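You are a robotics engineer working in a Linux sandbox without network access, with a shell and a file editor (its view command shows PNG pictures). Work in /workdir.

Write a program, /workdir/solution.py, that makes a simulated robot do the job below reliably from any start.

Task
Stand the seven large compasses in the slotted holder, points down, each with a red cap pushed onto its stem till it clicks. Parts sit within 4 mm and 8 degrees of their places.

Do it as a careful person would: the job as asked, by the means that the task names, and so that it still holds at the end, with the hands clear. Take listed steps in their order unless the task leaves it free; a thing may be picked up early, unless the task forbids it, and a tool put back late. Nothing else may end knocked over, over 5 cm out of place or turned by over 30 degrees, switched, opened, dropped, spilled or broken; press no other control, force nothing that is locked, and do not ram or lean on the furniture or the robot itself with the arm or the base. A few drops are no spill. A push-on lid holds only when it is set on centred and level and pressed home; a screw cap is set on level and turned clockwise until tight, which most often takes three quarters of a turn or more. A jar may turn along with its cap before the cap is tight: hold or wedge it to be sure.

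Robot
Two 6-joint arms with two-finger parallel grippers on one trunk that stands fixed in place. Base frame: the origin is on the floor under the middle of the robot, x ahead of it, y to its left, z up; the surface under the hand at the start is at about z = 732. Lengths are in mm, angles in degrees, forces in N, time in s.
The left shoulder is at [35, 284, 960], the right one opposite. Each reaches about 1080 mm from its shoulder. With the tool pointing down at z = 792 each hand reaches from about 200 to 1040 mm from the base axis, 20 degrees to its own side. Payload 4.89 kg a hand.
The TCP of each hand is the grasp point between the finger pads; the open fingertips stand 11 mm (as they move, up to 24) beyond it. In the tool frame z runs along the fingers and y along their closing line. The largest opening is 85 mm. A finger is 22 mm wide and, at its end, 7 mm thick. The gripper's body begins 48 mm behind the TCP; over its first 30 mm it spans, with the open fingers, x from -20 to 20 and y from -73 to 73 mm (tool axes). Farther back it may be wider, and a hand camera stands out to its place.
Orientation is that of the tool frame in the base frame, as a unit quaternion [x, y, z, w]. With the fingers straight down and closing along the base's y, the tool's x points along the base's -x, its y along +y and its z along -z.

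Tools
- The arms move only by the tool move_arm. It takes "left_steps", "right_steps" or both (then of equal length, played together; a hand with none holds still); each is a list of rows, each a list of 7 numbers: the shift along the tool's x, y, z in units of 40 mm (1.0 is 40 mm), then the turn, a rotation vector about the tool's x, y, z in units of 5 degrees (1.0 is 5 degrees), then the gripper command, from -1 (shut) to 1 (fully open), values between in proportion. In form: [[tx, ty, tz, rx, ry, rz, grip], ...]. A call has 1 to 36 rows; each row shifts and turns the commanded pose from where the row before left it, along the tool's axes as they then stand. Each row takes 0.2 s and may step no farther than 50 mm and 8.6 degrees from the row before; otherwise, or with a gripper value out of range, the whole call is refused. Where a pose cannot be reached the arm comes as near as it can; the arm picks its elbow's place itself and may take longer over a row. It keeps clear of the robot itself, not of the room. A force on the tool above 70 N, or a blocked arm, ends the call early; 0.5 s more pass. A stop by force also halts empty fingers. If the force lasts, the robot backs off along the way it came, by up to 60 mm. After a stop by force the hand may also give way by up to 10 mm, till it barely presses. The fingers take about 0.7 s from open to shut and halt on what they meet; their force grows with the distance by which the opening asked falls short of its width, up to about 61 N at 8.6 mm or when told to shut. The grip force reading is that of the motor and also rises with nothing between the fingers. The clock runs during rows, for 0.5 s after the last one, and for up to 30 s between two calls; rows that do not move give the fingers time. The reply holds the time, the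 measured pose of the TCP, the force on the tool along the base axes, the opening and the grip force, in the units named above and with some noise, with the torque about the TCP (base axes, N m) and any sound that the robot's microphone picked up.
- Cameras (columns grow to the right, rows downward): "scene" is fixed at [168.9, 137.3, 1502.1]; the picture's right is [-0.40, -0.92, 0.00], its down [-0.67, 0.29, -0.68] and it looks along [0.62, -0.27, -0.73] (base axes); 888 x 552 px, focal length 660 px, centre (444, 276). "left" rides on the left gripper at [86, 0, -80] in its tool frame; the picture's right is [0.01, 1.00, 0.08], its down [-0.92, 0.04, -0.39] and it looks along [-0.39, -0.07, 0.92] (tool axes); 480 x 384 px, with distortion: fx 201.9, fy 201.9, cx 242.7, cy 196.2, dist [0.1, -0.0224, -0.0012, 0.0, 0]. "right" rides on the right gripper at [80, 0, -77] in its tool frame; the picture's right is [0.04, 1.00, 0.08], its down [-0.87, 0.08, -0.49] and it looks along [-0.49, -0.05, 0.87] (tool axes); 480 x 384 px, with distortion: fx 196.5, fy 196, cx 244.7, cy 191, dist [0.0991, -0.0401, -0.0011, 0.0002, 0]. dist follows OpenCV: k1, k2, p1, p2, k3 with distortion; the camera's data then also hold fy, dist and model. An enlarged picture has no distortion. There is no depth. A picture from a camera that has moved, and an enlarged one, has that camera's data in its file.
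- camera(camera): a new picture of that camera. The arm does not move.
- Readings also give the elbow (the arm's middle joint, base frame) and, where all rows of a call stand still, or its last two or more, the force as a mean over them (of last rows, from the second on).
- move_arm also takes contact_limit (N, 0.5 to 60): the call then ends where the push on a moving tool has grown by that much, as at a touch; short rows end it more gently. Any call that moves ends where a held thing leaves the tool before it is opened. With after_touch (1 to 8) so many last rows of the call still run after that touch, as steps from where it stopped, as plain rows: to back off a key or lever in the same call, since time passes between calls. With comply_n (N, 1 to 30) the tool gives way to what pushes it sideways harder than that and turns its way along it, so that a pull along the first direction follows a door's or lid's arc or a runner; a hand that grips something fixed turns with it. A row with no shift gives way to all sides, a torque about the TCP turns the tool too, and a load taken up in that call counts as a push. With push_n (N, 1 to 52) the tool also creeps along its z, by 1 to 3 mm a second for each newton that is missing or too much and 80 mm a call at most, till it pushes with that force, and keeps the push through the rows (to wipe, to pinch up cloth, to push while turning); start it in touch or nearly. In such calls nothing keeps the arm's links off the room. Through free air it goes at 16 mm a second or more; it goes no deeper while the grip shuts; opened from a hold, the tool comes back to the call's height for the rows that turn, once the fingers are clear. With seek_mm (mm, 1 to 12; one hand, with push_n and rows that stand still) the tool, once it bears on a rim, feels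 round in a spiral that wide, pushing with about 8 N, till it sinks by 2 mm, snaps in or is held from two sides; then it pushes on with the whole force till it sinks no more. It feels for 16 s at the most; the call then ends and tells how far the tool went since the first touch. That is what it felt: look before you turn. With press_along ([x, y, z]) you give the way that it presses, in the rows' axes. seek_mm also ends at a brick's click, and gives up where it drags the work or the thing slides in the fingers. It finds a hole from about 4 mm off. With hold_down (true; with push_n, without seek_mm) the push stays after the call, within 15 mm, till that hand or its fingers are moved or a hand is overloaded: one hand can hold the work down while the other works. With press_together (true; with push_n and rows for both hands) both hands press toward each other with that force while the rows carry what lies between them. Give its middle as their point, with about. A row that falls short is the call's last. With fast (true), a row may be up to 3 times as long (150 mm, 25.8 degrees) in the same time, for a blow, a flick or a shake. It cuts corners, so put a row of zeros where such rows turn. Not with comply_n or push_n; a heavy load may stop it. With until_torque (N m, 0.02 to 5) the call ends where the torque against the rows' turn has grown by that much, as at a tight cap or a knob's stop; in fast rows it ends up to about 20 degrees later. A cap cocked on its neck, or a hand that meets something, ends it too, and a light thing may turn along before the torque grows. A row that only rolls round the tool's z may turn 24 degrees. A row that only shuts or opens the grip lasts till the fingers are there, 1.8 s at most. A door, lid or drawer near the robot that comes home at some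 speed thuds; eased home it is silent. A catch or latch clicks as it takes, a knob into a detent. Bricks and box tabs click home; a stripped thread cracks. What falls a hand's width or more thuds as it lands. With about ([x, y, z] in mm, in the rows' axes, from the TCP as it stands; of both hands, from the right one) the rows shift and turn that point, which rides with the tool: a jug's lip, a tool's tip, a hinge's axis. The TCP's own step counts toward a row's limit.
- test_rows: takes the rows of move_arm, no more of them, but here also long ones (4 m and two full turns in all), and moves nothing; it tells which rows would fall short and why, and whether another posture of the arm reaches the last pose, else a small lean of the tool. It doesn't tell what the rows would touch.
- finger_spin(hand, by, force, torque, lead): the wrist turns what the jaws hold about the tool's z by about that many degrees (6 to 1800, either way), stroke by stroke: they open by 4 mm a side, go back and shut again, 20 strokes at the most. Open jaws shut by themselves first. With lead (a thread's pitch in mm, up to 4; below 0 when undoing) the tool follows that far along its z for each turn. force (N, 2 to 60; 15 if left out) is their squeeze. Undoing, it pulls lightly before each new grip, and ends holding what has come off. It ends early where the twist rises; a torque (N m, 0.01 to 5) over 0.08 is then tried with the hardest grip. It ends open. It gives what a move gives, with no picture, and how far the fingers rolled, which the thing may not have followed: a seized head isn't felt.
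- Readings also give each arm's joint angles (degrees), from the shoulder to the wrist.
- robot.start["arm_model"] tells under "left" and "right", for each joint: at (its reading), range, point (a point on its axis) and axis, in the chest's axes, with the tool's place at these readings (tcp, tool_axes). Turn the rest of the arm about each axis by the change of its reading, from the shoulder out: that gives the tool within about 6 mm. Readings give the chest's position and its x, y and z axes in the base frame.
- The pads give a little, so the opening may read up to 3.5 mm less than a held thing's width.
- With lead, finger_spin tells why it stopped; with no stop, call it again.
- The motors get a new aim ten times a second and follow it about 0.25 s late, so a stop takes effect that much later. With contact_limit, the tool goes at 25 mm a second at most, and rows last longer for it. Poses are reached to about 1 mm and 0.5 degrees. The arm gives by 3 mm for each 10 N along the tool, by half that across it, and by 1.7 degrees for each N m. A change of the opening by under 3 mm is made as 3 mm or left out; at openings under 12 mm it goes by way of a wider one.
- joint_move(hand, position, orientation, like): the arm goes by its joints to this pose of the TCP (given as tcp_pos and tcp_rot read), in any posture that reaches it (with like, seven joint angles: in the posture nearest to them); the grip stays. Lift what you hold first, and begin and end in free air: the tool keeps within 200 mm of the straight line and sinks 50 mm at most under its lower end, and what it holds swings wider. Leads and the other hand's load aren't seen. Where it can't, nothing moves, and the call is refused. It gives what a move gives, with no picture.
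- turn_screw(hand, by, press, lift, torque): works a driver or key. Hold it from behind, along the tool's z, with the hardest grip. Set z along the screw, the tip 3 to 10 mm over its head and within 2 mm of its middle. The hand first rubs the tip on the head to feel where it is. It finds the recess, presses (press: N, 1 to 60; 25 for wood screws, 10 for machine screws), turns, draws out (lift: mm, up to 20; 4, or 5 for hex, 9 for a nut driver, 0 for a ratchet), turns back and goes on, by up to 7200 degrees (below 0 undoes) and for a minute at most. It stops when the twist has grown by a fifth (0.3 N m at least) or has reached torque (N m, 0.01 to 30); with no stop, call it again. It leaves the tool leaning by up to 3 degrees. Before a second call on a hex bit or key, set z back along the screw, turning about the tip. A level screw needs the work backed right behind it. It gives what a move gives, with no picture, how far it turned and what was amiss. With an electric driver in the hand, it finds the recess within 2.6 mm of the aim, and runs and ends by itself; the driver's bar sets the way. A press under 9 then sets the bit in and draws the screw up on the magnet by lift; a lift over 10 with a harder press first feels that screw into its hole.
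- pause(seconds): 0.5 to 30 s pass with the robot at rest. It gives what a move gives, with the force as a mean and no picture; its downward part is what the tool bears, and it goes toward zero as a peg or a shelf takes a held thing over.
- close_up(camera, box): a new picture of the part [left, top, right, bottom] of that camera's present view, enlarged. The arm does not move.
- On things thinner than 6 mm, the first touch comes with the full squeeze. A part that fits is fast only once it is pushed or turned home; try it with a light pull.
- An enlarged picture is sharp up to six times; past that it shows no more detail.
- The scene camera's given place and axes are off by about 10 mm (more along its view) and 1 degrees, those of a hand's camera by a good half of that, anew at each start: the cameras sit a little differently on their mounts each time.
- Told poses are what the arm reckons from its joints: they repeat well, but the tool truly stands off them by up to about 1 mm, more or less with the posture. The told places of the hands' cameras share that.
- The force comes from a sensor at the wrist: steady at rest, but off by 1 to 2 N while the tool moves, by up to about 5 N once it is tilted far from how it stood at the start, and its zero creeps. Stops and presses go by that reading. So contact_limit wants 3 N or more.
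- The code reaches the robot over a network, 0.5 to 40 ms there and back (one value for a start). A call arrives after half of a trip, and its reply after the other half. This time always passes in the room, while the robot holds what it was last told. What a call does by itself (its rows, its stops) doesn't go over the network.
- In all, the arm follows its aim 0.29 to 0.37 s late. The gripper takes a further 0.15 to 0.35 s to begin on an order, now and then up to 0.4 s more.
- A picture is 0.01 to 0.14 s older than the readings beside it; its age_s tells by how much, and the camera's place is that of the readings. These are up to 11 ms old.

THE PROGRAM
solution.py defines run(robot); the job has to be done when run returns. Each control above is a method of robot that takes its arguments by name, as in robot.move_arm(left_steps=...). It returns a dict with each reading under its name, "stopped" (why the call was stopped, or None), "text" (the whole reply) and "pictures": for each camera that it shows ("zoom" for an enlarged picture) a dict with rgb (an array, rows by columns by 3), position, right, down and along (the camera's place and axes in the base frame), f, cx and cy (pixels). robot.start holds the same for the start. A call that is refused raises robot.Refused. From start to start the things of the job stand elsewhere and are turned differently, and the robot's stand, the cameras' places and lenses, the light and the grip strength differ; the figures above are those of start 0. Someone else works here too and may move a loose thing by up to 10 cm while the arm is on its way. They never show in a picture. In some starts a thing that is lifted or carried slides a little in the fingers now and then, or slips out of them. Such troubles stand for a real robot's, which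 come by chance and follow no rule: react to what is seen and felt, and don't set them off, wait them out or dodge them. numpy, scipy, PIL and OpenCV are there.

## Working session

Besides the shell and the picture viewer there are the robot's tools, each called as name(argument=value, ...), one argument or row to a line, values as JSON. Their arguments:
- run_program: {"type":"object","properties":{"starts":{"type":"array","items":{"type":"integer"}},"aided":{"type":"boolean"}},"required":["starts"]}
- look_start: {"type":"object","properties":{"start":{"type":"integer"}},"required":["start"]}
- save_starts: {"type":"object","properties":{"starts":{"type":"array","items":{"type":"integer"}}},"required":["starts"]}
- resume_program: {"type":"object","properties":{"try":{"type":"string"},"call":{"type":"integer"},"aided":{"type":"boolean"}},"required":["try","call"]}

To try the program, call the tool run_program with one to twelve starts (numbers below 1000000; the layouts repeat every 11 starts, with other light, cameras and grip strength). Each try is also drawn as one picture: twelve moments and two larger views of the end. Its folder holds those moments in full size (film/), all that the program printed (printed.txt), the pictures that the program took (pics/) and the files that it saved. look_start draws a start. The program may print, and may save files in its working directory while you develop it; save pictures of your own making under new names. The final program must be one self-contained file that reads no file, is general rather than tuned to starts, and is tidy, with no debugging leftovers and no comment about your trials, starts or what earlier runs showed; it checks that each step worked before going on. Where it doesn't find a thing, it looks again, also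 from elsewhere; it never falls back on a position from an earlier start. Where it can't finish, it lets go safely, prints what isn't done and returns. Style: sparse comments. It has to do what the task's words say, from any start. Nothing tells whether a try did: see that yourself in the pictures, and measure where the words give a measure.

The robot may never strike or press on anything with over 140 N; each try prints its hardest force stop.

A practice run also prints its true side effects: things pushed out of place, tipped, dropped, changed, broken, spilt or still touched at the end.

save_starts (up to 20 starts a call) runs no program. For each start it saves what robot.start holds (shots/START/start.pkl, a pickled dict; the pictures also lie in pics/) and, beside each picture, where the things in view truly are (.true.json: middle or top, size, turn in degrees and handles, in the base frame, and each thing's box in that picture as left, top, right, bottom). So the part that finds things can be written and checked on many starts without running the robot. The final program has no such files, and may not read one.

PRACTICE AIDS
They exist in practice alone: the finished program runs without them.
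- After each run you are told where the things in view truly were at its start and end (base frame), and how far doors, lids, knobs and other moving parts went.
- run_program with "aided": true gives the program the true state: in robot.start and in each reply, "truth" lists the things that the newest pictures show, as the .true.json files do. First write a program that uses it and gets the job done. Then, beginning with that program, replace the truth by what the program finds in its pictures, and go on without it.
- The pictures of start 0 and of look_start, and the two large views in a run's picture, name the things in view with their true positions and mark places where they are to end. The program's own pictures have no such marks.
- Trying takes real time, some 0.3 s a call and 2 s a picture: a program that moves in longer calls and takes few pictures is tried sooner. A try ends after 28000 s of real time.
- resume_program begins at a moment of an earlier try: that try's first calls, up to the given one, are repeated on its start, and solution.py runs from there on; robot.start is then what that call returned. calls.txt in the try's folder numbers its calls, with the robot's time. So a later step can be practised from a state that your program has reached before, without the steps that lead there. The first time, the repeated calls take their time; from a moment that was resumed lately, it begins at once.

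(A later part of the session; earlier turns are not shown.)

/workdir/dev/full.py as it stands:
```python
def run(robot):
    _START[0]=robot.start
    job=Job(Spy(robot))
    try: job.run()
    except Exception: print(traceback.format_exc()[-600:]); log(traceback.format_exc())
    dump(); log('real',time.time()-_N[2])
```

```bash
cd /workdir; cut -d' ' -f3- runs/022_start0/log.txt | cut -c1-130
```

```text
  stem [r l] [0.81 0.82] [1.06 0.12 -9.79] [[0.63 0.38 -1.04] [0.12 1.67 -1.15]]
  held [r l] [0.77 0.70] [0.50 0.95] [0.54 3.16 -1.32 -0.55 0.00 -0.00]
TRY -1 1.60 0 [0.94 -0.29 1.38]
   down [2.20 0.54 -0.40] [-0.20 0.10 3.10]
   drag -3 [-2.05 0.75 -0.09] [0.59 -0.51 4.90]
   drag -5 [-4.26 1.10 -0.28] [0.09 -0.70 5.20]
   drag -6.50 [-5.45 1.52 -0.28] [0.68 -1.01 5.10]
   drag -8 [-6.61 0.88 -0.36] [1.98 -1.24 4.70]
   drag -9.50 [-7.71 1.01 -0.46] [2.18 -1.04 4.50]
   drag -11 [-7.72 0.98 -0.49] [6.90 0.18 5.00]
   drag -12.50 [-7.84 0.88 -0.44] [9.49 -0.37 5.20]
   mid [-7.66 0.71 -0.56] [2.68 -0.95 7.50]
   END [0.59 0.66 -4.74] [-0.51 -0.39 0.10]
  stem [r l] [0.81 0.82] [1.03 -0.05 -6.92] [[0.35 0.34 -1.09] [0.33 1.51 -1.14]]
  held [r l] [0.75 0.72] [0.59 0.95] [0.30 -0.60 0.35 -0.06 0.00 -0.00]
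TRY 1 1.60 0 [1.61 -0.46 2.12]
   down [1.75 0.85 0.21] [0.10 0.10 5.90]
   drag -3 [-2.92 0.77 0.66] [0.72 0.99 6.00]
   drag -5 [-4.39 0.74 0.83] [2.22 0.96 5.30]
   drag -6.50 [-4.43 0.65 0.84] [5.21 0.71 5.10]
   drag -8 [-5.27 0.51 0.70] [7.40 -0.03 6.90]
   drag -9.50 [-6.33 0.58 1.04] [8.41 0.75 7.80]
   drag -11 [-6.56 0.60 1.06] [10.91 0.71 7.00]
   mid [-6.49 0.45 0.83] [5.12 1.31 8.10]
   END [-0.96 0.15 0.30] [-1.47 1.93 11.10]
  stem [r l] [0.80 0.85] [0.78 -0.03 -7.49] [[0.21 0.23 -1.00] [0.47 1.82 -1.13]]
  held [r l] [0.76 0.72] [0.65 0.95] [-0.42 0.88 -0.34 0.12 0.00 -0.00]
TRY -1 2.50 0 [1.93 -0.26 1.71]
   down [2.30 -0.58 -0.16] [-0.40 0.01 5.40]
   drag -3 [-2.28 0.21 -0.06] [0.69 -0.31 5.30]
   drag -5 [-3.94 0.18 0.06] [0.81 0.39 5.20]
   drag -6.50 [-5.74 0.31 0.16] [1.21 0.38 4.70]
   drag -8 [-6.12 0.42 0.17] [2.81 0.45 4.70]
   drag -9.50 [-8.05 -0.35 -0.70] [3.62 0.94 6.20]
   drag -11 [-8.07 -0.36 -0.65] [6.50 -0.22 5.60]
   drag -12.50 [-8.17 -0.37 -0.61] [9.91 0.72 5.70]
   mid [-7.94 -0.40 -0.84] [3.29 -0.56 8.50]
   END [0.55 -0.60 -4.73] [-0.50 -0.19 0.20]
  stem [r l] [0.81 0.83] [0.94 -0.07 -6.52] [[1.09 0.18 -0.96] [0.03 1.09 -1.15]]
  held [r l] [0.71 0.72] [0.66 0.95] [0.97 -1.09 0.58 0.62 0.00 -0.00]
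TRY -1 0.50 0 [0.60 0.79 2.06]
   down [0.40 -0.32 0.41] [0.29 -0.31 6.00]
   drag -3 [-2.75 -0.52 0.63] [0.51 0.39 8.00]
   drag -5 [-5.56 -0.67 0.83] [0.71 0.69 8.00]
   drag -6.50 [-6.00 -0.71 0.80] [1.43 1.67 7.60]
   drag -8 [-6.93 -0.31 0.48] [4.02 1.23 7.80]
   drag -9.50 [-6.98 -0.38 0.56] [7.93 1.66 8.30]
   drag -11 [-7.05 -0.42 0.48] [10.41 0.61 8.60]
   mid [-6.50 -0.42 -0.51] [3.70 0.03 10.40]
   END [0.15 -0.90 -4.62] [-0.71 -0.59 0.80]
  stem [r l] [0.81 0.85] [1.50 -0.08 -8.26] [[1.85 -0.36 -1.06] [0.26 1.29 -1.17]]
  held [r l] [0.67 0.72] [0.24 0.95] [1.39 0.34 -0.11 -0.00 -0.00 -0.00]
TRY 1 1.60 1 [1.43 0.16 2.44]
   down [2.09 1.24 0.30] [1.02 0.88 7.70]
   drag -3 [-2.78 1.16 0.74] [0.98 -1.22 5.70]
   drag -5 [-4.56 1.67 0.64] [1.31 0.68 5.60]
   drag -6.50 [-4.93 1.57 0.70] [3.91 0.43 5.10]
   drag -8 [-5.01 1.53 0.67] [6.51 0.38 7.30]
   drag -9.50 [-6.28 1.32 1.12] [8.50 -0.25 7.50]
   drag -11 [-7.14 1.03 1.16] [10.31 0.52 7.10]
   mid [-6.97 0.91 0.94] [2.71 0.75 8.50]
   END [-0.62 0.49 0.10] [-1.68 1.03 10.60]
  stem [r l] [0.80 0.85] [0.25 0.14 -9.63] [[1.19 -0.10 -1.19] [0.43 1.72 -1.17]]
  held [r l] [0.71 0.71] [0.69 0.96] [-1.39 0.56 -0.09 0.11 0.00 -0.00]
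TRY -1 1.60 -1 [1.25 -1.04 1.97]
   down [1.47 -1.07 0.27] [0.29 -0.31 5.00]
   drag -3 [-2.42 -0.40 0.47] [0.90 -0.12 4.90]
   drag -5 [-4.53 -0.38 0.71] [0.80 0.09 7.30]
   drag -6.50 [-5.78 -0.31 0.83] [2.60 0.05 7.30]
   drag -8 [-5.93 -0.37 0.86] [4.20 -0.18 7.40]
   drag -9.50 [-7.74 -0.14 0.90] [6.62 0.78 8.60]
   drag -11 [-7.64 -0.15 0.84] [8.23 1.55 7.90]
   drag -12.50 [-7.76 -0.17 0.83] [14.23 1.65 8.70]
   mid [-7.72 0.19 0.52] [5.88 -1.11 10.50]
   END [-0.97 0.17 0.15] [-1.74 -2.17 14.10]
  stem [r l] [0.81 0.82] [0.99 0.14 -6.41] [[0.48 0.49 -0.75] [-0.11 0.24 -1.14]]
  held [r l] [0.76 0.73] [0.66 0.94] [-0.78 -1.59 0.21 -0.09 0.00 -0.00]
TRY 1 3.20 0 [3.28 -0.49 2.24]
   down [3.57 0.39 0.25] [-0.21 -0.70 6.50]
   drag -3 [-2.28 -0.04 0.38] [1.11 0.58 9.20]
   drag -5 [-4.08 -0.00 0.58] [1.32 0.88 9.50]
   drag -6.50 [-4.20 -0.01 0.57] [6.72 0.88 9.20]
   drag -8 [-4.26 0.08 0.61] [9.19 -0.76 8.70]
   mid [-4.30 -0.13 0.69] [0.91 0.58 11.40]
   END [1.07 -0.04 0.30] [1.19 -0.52 11.00]
  stem [r l] [0.80 0.85] [0.20 0.17 -9.96] [[0.34 0.13 -1.28] [0.35 1.83 -1.17]]
  held [r l] [0.76 0.71] [0.50 0.96] [0.76 1.81 -0.32 -0.03 -0.00 -0.00]
TRY -1 1.60 1.60 [0.91 1.67 1.84]
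   down [1.93 1.79 0.07] [0.37 -1.81 5.60]
   drag -3 [-1.57 1.55 -0.24] [1.00 0.08 6.00]
   drag -5 [-4.12 1.63 -0.22] [0.19 -0.80 5.30]
   drag -6.50 [-5.52 1.56 -0.02] [0.30 -0.01 5.20]
   drag -8 [-5.74 1.25 -0.18] [2.70 0.25 5.30]
   drag -9.50 [-6.99 1.42 -0.25] [3.27 -1.56 7.80]
   drag -11 [-7.71 1.53 -0.52] [6.58 -1.02 6.20]
   drag -12.50 [-7.72 1.51 -0.44] [9.90 -0.18 6.30]
   mid [-7.82 1.18 -0.51] [2.01 0.46 7.90]
   END [0.77 -0.35 -4.78] [-0.51 -0.49 0.50]
real 534
```

```bash
cd /workdir && wc -l src/*.py dev/log.py dev/lib.py dev/full.py && cat build.sh && cat src/a_base.py src/b_view.py
```

```text
   184 src/a_base.py
   310 src/b_view.py
   253 src/c1_fit.py
   148 src/c2_room.py
   140 src/d_arm.py
   282 src/e_plan.py
   654 src/f_job.py
    98 dev/log.py
    59 dev/lib.py
     6 dev/full.py
  2134 total
#!/bin/bash
cd /workdir; cat src/*.py dev/log.py dev/${1:-full}.py > solution.py; python -m pyflakes solution.py 2>/dev/null | head; python -c "import ast;ast.parse(open('solution.py').read())"
"""Stand seven compasses in the slotted holder and push a red cap onto each stem."""
import copy
import dataclasses
import functools
import itertools

import cv2
import numpy as np
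from scipy import ndimage
from scipy.optimize import least_squares
from scipy.spatial.distance import cdist
from scipy.spatial.transform import Rotation

EX, EY, UP = np.eye(3)
COUNT = 7
OPEN = 85.0
TABLE_GUESS = 732.0
WORK_X, WORK_Y = (230, 1230), (-660, 660)
LEVEL = {"red": 5.0, "blue": 20.0}
AREA = {"red": (50, 330), "blue": (250, 1150)}
PITCH, HOLDER_HEIGHT = 45.0, 106.5
STEM_RADIUS, HEAD_LENGTH, COMPASS_LENGTH = 2.25, 61.0, 155.0
CAP_RADIUS, CAP_LENGTH = 4.5, 21.0
LEAFLET_WIDTH, LEAFLET_LEAN = 390.0, 30.0
BOARD_HEIGHT, PEG_HEIGHT, LITTER_HEIGHT, UNSEEN_HEIGHT = 6.0, 11.0, 28.0, 300.0
# Where a hand's camera goes for an overview, on its own side: place, point looked at, turn of the picture.
TOUR = (((500, 200, 460), (680, 100), 0), ((750, 150, 450), (850, 50), 0), ((820, 300, 430), (750, 50), -100),
        ((380, 20, 430), (750, 100), 20))
# The way of a cap's mouth onto a stem: how far to the side of its top, how high, and the cap's tilt.
HOOK = ((1.6, 2, 14), (1.6, -2, 14), (-8, -2.5, 14), (-5, -3, 5), (0, -4, 0))
PRESS_FORCE = 54.0
PATIENCE = 4
TRAVEL_GAP = 18.0
JOINT_REACH = np.array([15, 14, 9, 5, 4.5, 2.5])  # mm that the hand moves for a degree of each joint


# ---------------------------------------------------------------- geometry

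def norm(v):
    return np.linalg.norm(v, axis=-1)


def unit(v):
    v = np.asarray(v, float)
    return v / np.maximum(norm(v), 1e-12)[..., None]


def flat(v):
    return np.asarray(v, float) * [1, 1, 0]


def heading(degrees, rise=0.0):
    a, e = np.radians([degrees, rise])
    return np.array([np.cos(a) * np.cos(e), np.sin(a) * np.cos(e), np.sin(e)])


def angle(a, b):
    return np.degrees(np.arccos(np.clip(np.sum(unit(a) * unit(b), -1), -1, 1)))


def pose(R=np.eye(3), p=(0, 0, 0)):
    T = np.eye(4)
    T[:3, :3], T[:3, 3] = R, p
    return T


def frame(p, z, x):
    """The pose at p with that z axis and its x axis as near to x as it can be."""
    z = unit(z)
    x = unit(x - z * (z @ x))
    return pose(np.column_stack([x, np.cross(z, x), z]), p)


def inv(T):
    return pose(T[:3, :3].T, -T[:3, :3].T @ T[:3, 3])


def apply(T, points):
    return np.asarray(points, float) @ T[:3, :3].T + T[:3, 3]


def turn(axis, degrees):
    return pose(cv2.Rodrigues(np.radians(degrees) * np.asarray(axis, float))[0])


def twist(v):
    """The pose of a shift v[:3] (mm) and a rotation vector v[3:6] (degrees)."""
    return pose(cv2.Rodrigues(np.radians(np.asarray(v[3:6], float)))[0], v[:3])


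def untwist(T):
    return np.r_[T[:3, 3], Rotation.from_matrix(T[:3, :3]).as_rotvec(degrees=True)]


def moved(T, shift):
    return pose(T[:3, :3], T[:3, 3] + shift)


def straight(A, B, mm, degrees):
    """Poses on the straight way from A (left out) to B."""
    v = untwist(inv(A) @ B)
    n = max(1, int(np.ceil(max(norm(v[:3]) / mm, norm(v[3:]) / degrees))))
    return [A @ twist(v * (i + 1) / n) for i in range(n)]


def through(poses, mm, degrees):
    return [T for A, B in zip(poses, poses[1:]) for T in straight(A, B, mm, degrees)]


# ---------------------------------------------------------------- kinematics

class Chain:
    """Closed-form kinematics of one arm; the left one is the right one's mirror image."""

    def __init__(self, model, chest):
        p, axes = np.array(model["point"]), np.array(model["axis"])
        self.base = p[0] + chest
        self.mirror = np.array([1, np.sign(axes[0][2]), 1])
        self.shoulder = norm(p[1] - p[0])
        self.upper = norm(np.cross(p[3] - p[1], axes[1]))
        self.fore = norm(np.cross(p[4] - p[3], axes[1]))
        self.side = abs((p[5] - p[0]) @ axes[1])
        self.link = abs((p[6] - p[5]) @ axes[5])
        self.tool = abs((model["tcp"] - p[5]) @ axes[6])
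        self.limits = np.delete(np.array(model["range"]), 2, 0) + [6, -6]
        self.limits[2, 0] = 14
        self.limits[4] = 18, 158

    def _parts(self, q):
        q = np.radians(q)
        r = np.array([np.cos(q[0]), np.sin(q[0]), 0])
        n = np.array([-r[1], r[0], 0])
        elbow = self.upper * (UP * np.cos(q[1]) + r * np.sin(q[1]))
        wrist = elbow + self.fore * (UP * np.cos(q[1] + q[2]) + r * np.sin(q[1] + q[2]))
        phi = q[1] + q[2] - q[3]
        w = r * np.cos(phi) - UP * np.sin(phi)
        t = -UP * np.cos(phi) - r * np.sin(phi)
        z = t * np.sin(q[4]) + n * np.cos(q[4])
        y = n * np.sin(q[4]) - t * np.cos(q[4])
        return n, elbow, wrist, w, y * np.sin(q[5]) - w * np.cos(q[5]), z

    def forward(self, q):
        n, _, wrist, w, x, z = self._parts(q)
        p = wrist + self.side * n + self.link * w + self.tool * z
        return frame(self.base + p * self.mirror, z * self.mirror, x * self.mirror)

    def solve(self, T):
        """Joint angles for the tool pose T with elbow and wrist bent as at the start, or None."""
        x, z = T[:3, 0] * self.mirror, T[:3, 2] * self.mirror
        centre = (T[:3, 3] - self.base) * self.mirror - self.tool * z
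        reach = np.hypot(centre[0], centre[1])
        if reach < 2 * self.side:
            return None
        pan = np.arctan2(centre[1], centre[0]) - np.arcsin(self.side / reach)
        r = np.array([np.cos(pan), np.sin(pan), 0])
        n = np.array([-r[1], r[0], 0])
        bend = np.arccos(min(1.0, max(-1.0, n @ z)))
        phi = np.arctan2(-z @ r, -z[2])
        w = r * np.cos(phi) - UP * np.sin(phi)
        wrist = centre - self.link * w
        a, b = wrist @ r, wrist[2]
        cosine = (a * a + b * b - self.upper ** 2 - self.fore ** 2) / (2 * self.upper * self.fore)
        if abs(cosine) >= 1:
            return None
        elbow = np.arccos(cosine)
        lift = np.arctan2(a, b) - np.arctan2(self.fore * np.sin(elbow), self.upper + self.fore * cosine)
        y = n * np.sin(bend) + (UP * np.cos(phi) + r * np.sin(phi)) * np.cos(bend)
        q = np.degrees([pan, lift, elbow, lift + elbow - phi, bend, np.arctan2(x @ y, -x @ w)])
        return q if self.slack(q) >= 0 else None

    def slack(self, q):
        return min((q - self.limits[:, 0]).min(), (self.limits[:, 1] - q).min())

    def balls(self, q):
        """Spheres (x, y, z, radius) that cover the arm up to the gripper."""
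        n, elbow, wrist, w, _, z = self._parts(q)
        second = wrist + self.side * n
        centre = second + self.link * w
        links = [(self.shoulder * n, elbow + self.shoulder * n, 62, 9),
                 (elbow + self.shoulder * n, elbow, 64, 3), (elbow + 7 * n, wrist + 7 * n, 48, 11),
                 (wrist - 15 * n, second, 47, 5), (second - 25 * w, centre, 47, 4),
                 (centre - 25 * z, centre + 90 * z, 45, 4)]
        return np.vstack([np.c_[self.base + np.linspace(a, b, k) * self.mirror, np.full(k, radius)]
                          for a, b, radius, k in links])


# ---------------------------------------------------------------- pictures

class Camera:
    """What is learnt about a camera: the error of its told pose, and its colour cast."""

    def __init__(self, name):
        self.name, self.mount, self.white = name, np.eye(4), np.ones(3)


class View:
    def __init__(self, camera, picture):
        self.camera = camera
        self.shift, self.slack = np.zeros(3), 0.7
        self.screens = []
        self.rgb = np.asarray(picture["rgb"], np.uint8)
        self.size = np.array(self.rgb.shape[1::-1])
        u, _, vt = np.linalg.svd(np.column_stack([picture[k] for k in ("right", "down", "along")]))
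        self.told = pose(u @ vt, picture["position"])
        self.f = np.array([picture["f"], picture.get("fy", picture["f"])], float)
        self.centre = np.array([picture["cx"], picture["cy"]]) - 0.5
        self.dist = np.array(picture.get("dist", np.zeros(5)), float)

    @property
    def pose(self):
        return moved(self.told @ self.camera.mount, self.shift)

    @property
    def eye(self):
        return self.pose[:3, 3]

    def project(self, points, T=None):
        p = apply(inv(self.pose if T is None else T), points)
        xy = p[..., :2] / np.maximum(p[..., 2:], 1e-3)
        if self.dist.any():
            k1, k2, p1, p2, k3 = self.dist
            x, y = xy[..., 0], xy[..., 1]
            r2 = np.minimum(x * x + y * y, 3.0)
            gain = 1 + r2 * (k1 + r2 * (k2 + r2 * k3))
            xy = np.stack([x * gain + 2 * p1 * x * y + p2 * (r2 + 2 * x * x),
                           y * gain + p1 * (r2 + 2 * y * y) + 2 * p2 * x * y], -1)
        return xy * self.f + self.centre

    def rays(self, pixels):
        pixels = np.asarray(pixels, float)
        p = np.ones(pixels.shape[:-1] + (3,))
        p[..., :2] = (pixels - self.centre) / self.f
        for _ in range(12 if self.dist.any() else 0):
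            p[..., :2] += 0.8 * (pixels - self.project(p, np.eye(4))) / self.f
        return unit(p @ self.pose[:3, :3].T)

    def on_level(self, pixels, z):
        d = self.rays(pixels)
        return self.eye + d * (z - self.eye[2]) / np.minimum(d[..., 2:], -1e-3)

    def sees(self, points, border=0):
        uv = self.project(points)
        return np.all((uv >= border) & (uv <= self.size - 1 - border), -1)

    def hidden(self, points):
        return np.any([np.zeros(len(points), bool)] + [screen(self.eye, points) for screen in self.screens], 0)

    def scale(self, point):
        """Pixels per millimetre at that point."""
        return self.f[0] / np.maximum(apply(inv(self.pose), point)[..., 2], 1.0)

    def colour(self):
        return cv2.GaussianBlur((self.rgb / self.camera.white).astype(np.float32), (0, 0), 0.6)

    def tones(self):
        r, g, b = np.moveaxis(self.colour, -1, 0)
        total = r + g + b + 30
        return {"red": np.minimum(r - g, r - 2 * g + b) / total,
                "blue": np.minimum(b - r, 2.5 * (b - g)) / total,
                "wood": np.minimum(r - b, 3 * (g - b)) / total,
                "light": np.log(total)}

    def blobs(self, tone):
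        """Patches of that tone, each as an array of its pixels."""
        image = self.tones[tone]
        low, high = {"red": (0.12, 0.2), "blue": (0.09, 0.14)}[tone]
        labels, _ = ndimage.label(image > low)
        found = []
        for i, box in enumerate(ndimage.find_objects(labels)):
            mask = labels[box] == i + 1
            if mask.sum() >= 6 and image[box][mask].max() > high:
                mask &= image[box] > 0.4 * np.percentile(image[box][mask], 85)
                rows, columns = np.nonzero(ndimage.binary_fill_holes(mask))
                found.append(np.c_[columns + box[1].start, rows + box[0].start])
        return found

    def area(self, pixels, z):
        """The size in square millimetres of a patch that lies at height z."""
        middle = pixels.mean(0)
        ray = self.rays([middle, middle + [1, 0], middle + [0, 1]])
        return len(pixels) * norm(np.cross(ray[1] - ray[0], ray[2] - ray[0])) * norm(self.on_level(middle, z) - self.eye) ** 2

    def spots(self, tone, z):
        """Middles of the whole patches that have the size of a cap (red) or a compass head (blue) at height z."""
        least, most = AREA[tone]
        whole = [p for p in self.blobs(tone) if p.min() > 0 and np.all(p.max(0) < self.size - 1)]
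        return np.reshape([p.mean(0) for p in whole if self.rays(p.mean(0))[2] < -0.4 and least < self.area(p, z) < most], (-1, 2))

    def mask(self, tone, z):
        """The patches of that tone, but for those too large to be a few caps or heads."""
        mask = np.zeros(self.rgb.shape[:2], np.float32)
        for pixels in self.blobs(tone):
            mask[pixels[:, 1], pixels[:, 0]] = self.area(pixels, z) < 5 * AREA[tone][1]
        return mask


def sample(image, pixels):
    pixels = np.asarray(pixels, np.float32)
    grid = pixels.reshape(len(pixels), -1, 2)
    values = cv2.remap(image, grid, None, cv2.INTER_LINEAR, borderMode=cv2.BORDER_REPLICATE)
    return values.reshape(pixels.shape[:-1] + image.shape[2:])


def level_grid(z, step):
    x, y = np.meshgrid(np.arange(*WORK_X, step), np.arange(*WORK_Y, step), indexing="ij")
    return np.stack([x, y, np.full(x.shape, z)], -1)


def in_work_area(p):
    return WORK_X[0] < p[0] < WORK_X[1] and WORK_Y[0] < p[1] < WORK_Y[1]


def balance(camera, views, table):
    """Take the table's colour as grey."""
    grid = level_grid(table, 15).reshape(-1, 3)
    colours = np.vstack([sample(v.rgb, v.project(grid[v.sees(grid)])) for v in views if v.sees(grid).any()]) + 1.0
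    colours = colours[colours.sum(1) > 0.7 * np.median(colours.sum(1))]
    camera.white = np.median(colours / colours.mean(1, keepdims=True), 0)


# ---------------------------------------------------------------- calibration

def match_spots(views, table, slack, gate):
    """Group the spots of all views into tracks: (tone, [(view, pixel, place on its level), ...])."""
    seen = []
    for view in views:
        spots = [(tone, uv, view.on_level(uv, table + z)) for tone, z in LEVEL.items()
                 for uv in view.spots(tone, table + z)]
        seen.append((view, [s for s in spots if in_work_area(s[2])]))
    tracks = []
    for view, spots in seen:
        pairs = []
        if spots and tracks:
            places = np.array([np.median([p for _, _, p in t], 0) for _, t in tracks])
            weight = np.array([min(len(t), 3) for _, t in tracks])
            gaps = places[None] - np.array([s[2] for s in spots])[:, None]
            gaps[np.array([[s[0] != tone for tone, _ in tracks] for s in spots])] = 1e4
            shift = max([np.zeros(3), *gaps[norm(gaps) < slack]], key=lambda s: (
                weight * np.exp(-(norm(gaps - s) / gate) ** 2)).max(1).sum() - norm(s) / 40)
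            spots = [(tone, uv, p + shift) for tone, uv, p in spots]
            d = norm(gaps - shift)
            pairs = [(i, j) for i, j in enumerate(d.argmin(1)) if d[i, j] < gate and d[:, j].argmin() == i]
        for i, (tone, uv, p) in enumerate(spots):
            if i in dict(pairs):
                tracks[dict(pairs)[i]][1].append((view, uv, p))
            else:
                tracks.append((tone, [(view, uv, p)]))
    return [t for t in tracks if len(t[1]) >= 3]


def adjust(tracks, table):
    """Bundle adjustment of the cameras' mounts and the tracked points; gives the points and their misfit (mm)."""
    views = list(dict.fromkeys(v for _, t in tracks for v, _, _ in t))
    cameras = list(dict.fromkeys(v.camera for v in views))
    points = np.array([np.median([v.on_level(uv, p[2]) for v, uv, p in t], 0) for _, t in tracks])
    noise = np.array([1.2 if tone == "blue" else 0.4 for tone, _ in tracks])
    levels, data = points[:, 2].copy(), []
    for view in views:
        index, pixels = zip(*[(j, uv) for j, (_, t) in enumerate(tracks) for v, uv, _ in t if v is view])
        data.append((view, cameras.index(view.camera), np.array(index), view.rays(pixels) @ view.pose[:3, :3]))
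    spread = np.array([np.repeat([6, 0.6], 3) * (2 if c.name == "scene" else 1) for c in cameras])

    def misses(x):
        mounts, p = x[:spread.size].reshape(-1, 6), x[spread.size:].reshape(-1, 3)
        return np.vstack([np.cross(apply(inv(v.told @ twist(mounts[c])), p[j]), rays) for v, c, j, rays in data])

    index = np.concatenate([d[2] for d in data])
    x = np.r_[np.ravel([untwist(c.mount) for c in cameras]), points.ravel()]
    for tolerance in (30, 8, 4, 2.5, 2.5):
        weight = 1 / noise[index] / np.hypot(1, norm(misses(x)) / noise[index] / tolerance) ** 2
        x = least_squares(lambda x: np.r_[(misses(x) * weight[:, None]).ravel(), x[:spread.size] / spread.ravel(),
                                          (x[spread.size + 2::3] - levels) / 40], x, method="lm", xtol=1e-4).x
    for camera, mount in zip(cameras, x[:spread.size].reshape(-1, 6)):
        camera.mount = twist(mount)
    misfit = norm(misses(x))
    return x[spread.size:].reshape(-1, 3), np.array([np.median(misfit[index == j]) for j in range(len(tracks))])


def calibrate(views, table):
    """Set the cameras' mounts from the caps and heads that several views share; gives the table's height."""
    for slack, gate in ((40, 12), (15, 9), (0, 7)):
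        tracks = match_spots(views, table, slack, gate)
        if len(tracks) < 4:
            return None, []
        points, misfit = adjust(tracks, table)
        under = points[:, 2] - [LEVEL[tone] for tone, _ in tracks]
        good = (misfit < 3) & (abs(under - table) < 30)
        if good.sum() < 4:
            return None, []
        table = np.median(under[good])
    return table, [t for t, ok in zip(tracks, good) if ok]


def slot_map(view, z):
    """How much each pixel looks like a small dark opening in wood."""
    size = int(max(5, 13 * view.f[0] / max(view.eye[2] - z, 100))) | 1
    disc = cv2.getStructuringElement(cv2.MORPH_ELLIPSE, (size, size))
    dark = cv2.morphologyEx(view.tones["light"], cv2.MORPH_BLACKHAT, disc)
    wood = cv2.blur((view.tones["wood"] > 0.07).astype(np.float32), (size, size))
    return np.minimum(dark, 0.5) * np.clip(4 * wood - 2.6, 0, 1)


def find_holder(views, table):
    """Rough pose of the row of slots, and how clearly it shows."""
    best = (0, None)
    steps = np.arange(2 * COUNT - 1) / 2 - (COUNT - 1) / 2
    maps = [slot_map(v, table + HOLDER_HEIGHT) for v in views]

    def evidence(points):
        return sum(sample(m, v.project(points)) * v.sees(points) for v, m in zip(views, maps)) / len(views)

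    for z in table + HOLDER_HEIGHT + np.array([0, -4, 4, -8, 8]):
        grid = level_grid(z, 3)
        image = cv2.GaussianBlur(evidence(grid), (0, 0), 1.5)
        peak = (image == ndimage.maximum_filter(image, 7)) & (image > 0.01)
        peaks = grid[peak][np.argsort(-image[peak])[:120]]
        i, j = np.nonzero(np.triu(abs(norm(peaks[:, None] - peaks) / (COUNT - 1) / PITCH - 1) < 0.06))
        for a, b in zip(peaks[i], peaks[j]):
            along = (b - a) / (COUNT - 1)
            line = (a + b) / 2 + steps[:, None] * along
            across = np.cross(UP, unit(along))
            e = evidence(line[:, None, None] + np.outer([0, -10, 10], across)[:, None] + np.outer([-6, 0, 6], unit(along))).mean(-1)
            score = np.sort(e[::2, 0] - e[::2, 1:].max(1))[:4].mean() - e[1::2, 0].mean()
            if score > best[0]:
                best = (score, frame((a + b) / 2, UP, along))
    return best


def find_leaflet(views, holder):
    """A box round the leaflet, which leans back behind the holder: the plane on which the views' marks coincide."""
    step, lean = 4.0, turn(EX, LEAFLET_LEAN)
    u, d, h = np.arange(-480, 481, step), np.arange(0, 220, step), np.arange(20, 280, step)
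    foot = holder @ pose(p=[0, 0, -HOLDER_HEIGHT])
    grid = apply(foot, u[:, None, None, None] * EX - d[:, None, None] * EY + h[:, None] * lean[:3, 2])
    total, squares, count = np.zeros((3, *grid.shape[:-1]))
    for view in views:
        size, light, seen = min(view.scale(grid.mean((0, 1, 2))), 2), view.tones["light"], view.sees(grid)
        marks = np.tanh(12 * (cv2.GaussianBlur(light, (0, 0), 2 * size) - cv2.GaussianBlur(light, (0, 0), 5 * size)))
        values = sample(marks, view.project(grid)) * seen
        total, squares, count = total + values, squares + values ** 2, count + seen
    agreement = ((total ** 2 - squares) / np.maximum(count * (count - 1), 6)).mean(-1)
    best = (1.0, (foot @ pose(p=[0, -42, 0]) @ lean, (-450, -200, 0), (450, 0, 350)))
    for yaw, back in itertools.product(np.arange(-14, 14.1, 0.5), np.arange(20, 200, 2)):
        line = ndimage.map_coordinates(agreement, [np.arange(len(u)), (back - u * np.tan(np.radians(yaw))) / step], order=1)
        run = np.cumsum(line - 0.035)
        end = np.argmax(run - np.minimum.accumulate(run))
        begin = np.argmin(run[:end + 1])
        if run[end] - run[begin] > best[0]:
            spare = max(18, LEAFLET_WIDTH - (u[end] - u[begin]))
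            T = foot @ pose(p=[0, 4 - back, 0]) @ turn(UP, yaw) @ lean
            best = (run[end] - run[begin], (T, (u[begin] - spare, -200, 0), (u[end] + spare, 0, 335)))
    log("leaflet", best[0], best[1][1:], untwist(inv(foot) @ best[1][0]))
    return best[1]


def agreed_spots(views, tone, room):
    """Points just over the table at which most of the views that see them show that tone, the likeliest first."""
    heights, radius, step = ((5, 11, 19), 11, 3) if tone == "red" else ((7, 19, 32, 48), 22, 5)
    masks = [v.mask(tone, room.table) for v in views]
    grid = np.array([level_grid(room.table + z, step) for z in heights])
    shape, grid = grid.shape[:-1], grid.reshape(-1, *grid.shape[2:])
    votes = np.array([sample(m, v.project(grid)) * v.sees(grid) for v, m in zip(views, masks)]).reshape(len(views), -1)
    grid = grid.reshape(-1, 3)
    likely = np.flatnonzero(votes.sum(0) > 1.3)
    shown = np.array([v.sees(grid[likely]) & ~v.hidden(grid[likely]) for v in views])
    agreement = np.zeros(len(grid))
    count = (votes[:, likely] * shown).sum(0)
    agreement[likely] = (count > 1.3) * count / (shown.sum(0) + 0.5)
    agreement = ndimage.gaussian_filter(agreement.reshape(shape), (0, 0.25 * radius / step, 0.25 * radius / step)).ravel()
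    spots = []
    for i in likely[np.argsort(-agreement[likely])]:
        if agreement[i] > 0.42 and all(norm(flat(grid[i] - s)) > radius for s in spots):
            spots.append(grid[i])
    return spots[:20]


def bare_spots(views, room, haunts, things):
    """Points of the table near where things have lain, and how far the bare table reaches round each."""
    step = 5
    grid = level_grid(room.table, step)
    points, votes = grid.reshape(-1, 3), 0
    for view in views:
        shown = view.sees(points) & ~view.hidden(points)
        red, blue, wood, light = (sample(view.tones[k], view.project(grid)).ravel() for k in ("red", "blue", "wood", "light"))
        bare = (np.max([red, blue, wood], 0) < 0.06) & (light > np.median(view.tones["light"]) - 0.5)
        votes = votes + shown * np.where(bare, 1, -2)
    rim = np.float32(haunts)[hull(np.array(haunts)[:, :2]), :2]
    free = (votes > 0) & [cv2.pointPolygonTest(rim, (x, y), True) > -50 for x, y, _ in points]
    for thing in things:
        free &= cdist(flat(points), flat(np.linspace(*thing.ends, 9))).min(1) > 12
    clear = ndimage.distance_transform_edt(np.pad(free.reshape(grid.shape[:2]), 1))[1:-1, 1:-1] * step
    return np.dstack([grid, clear])
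```

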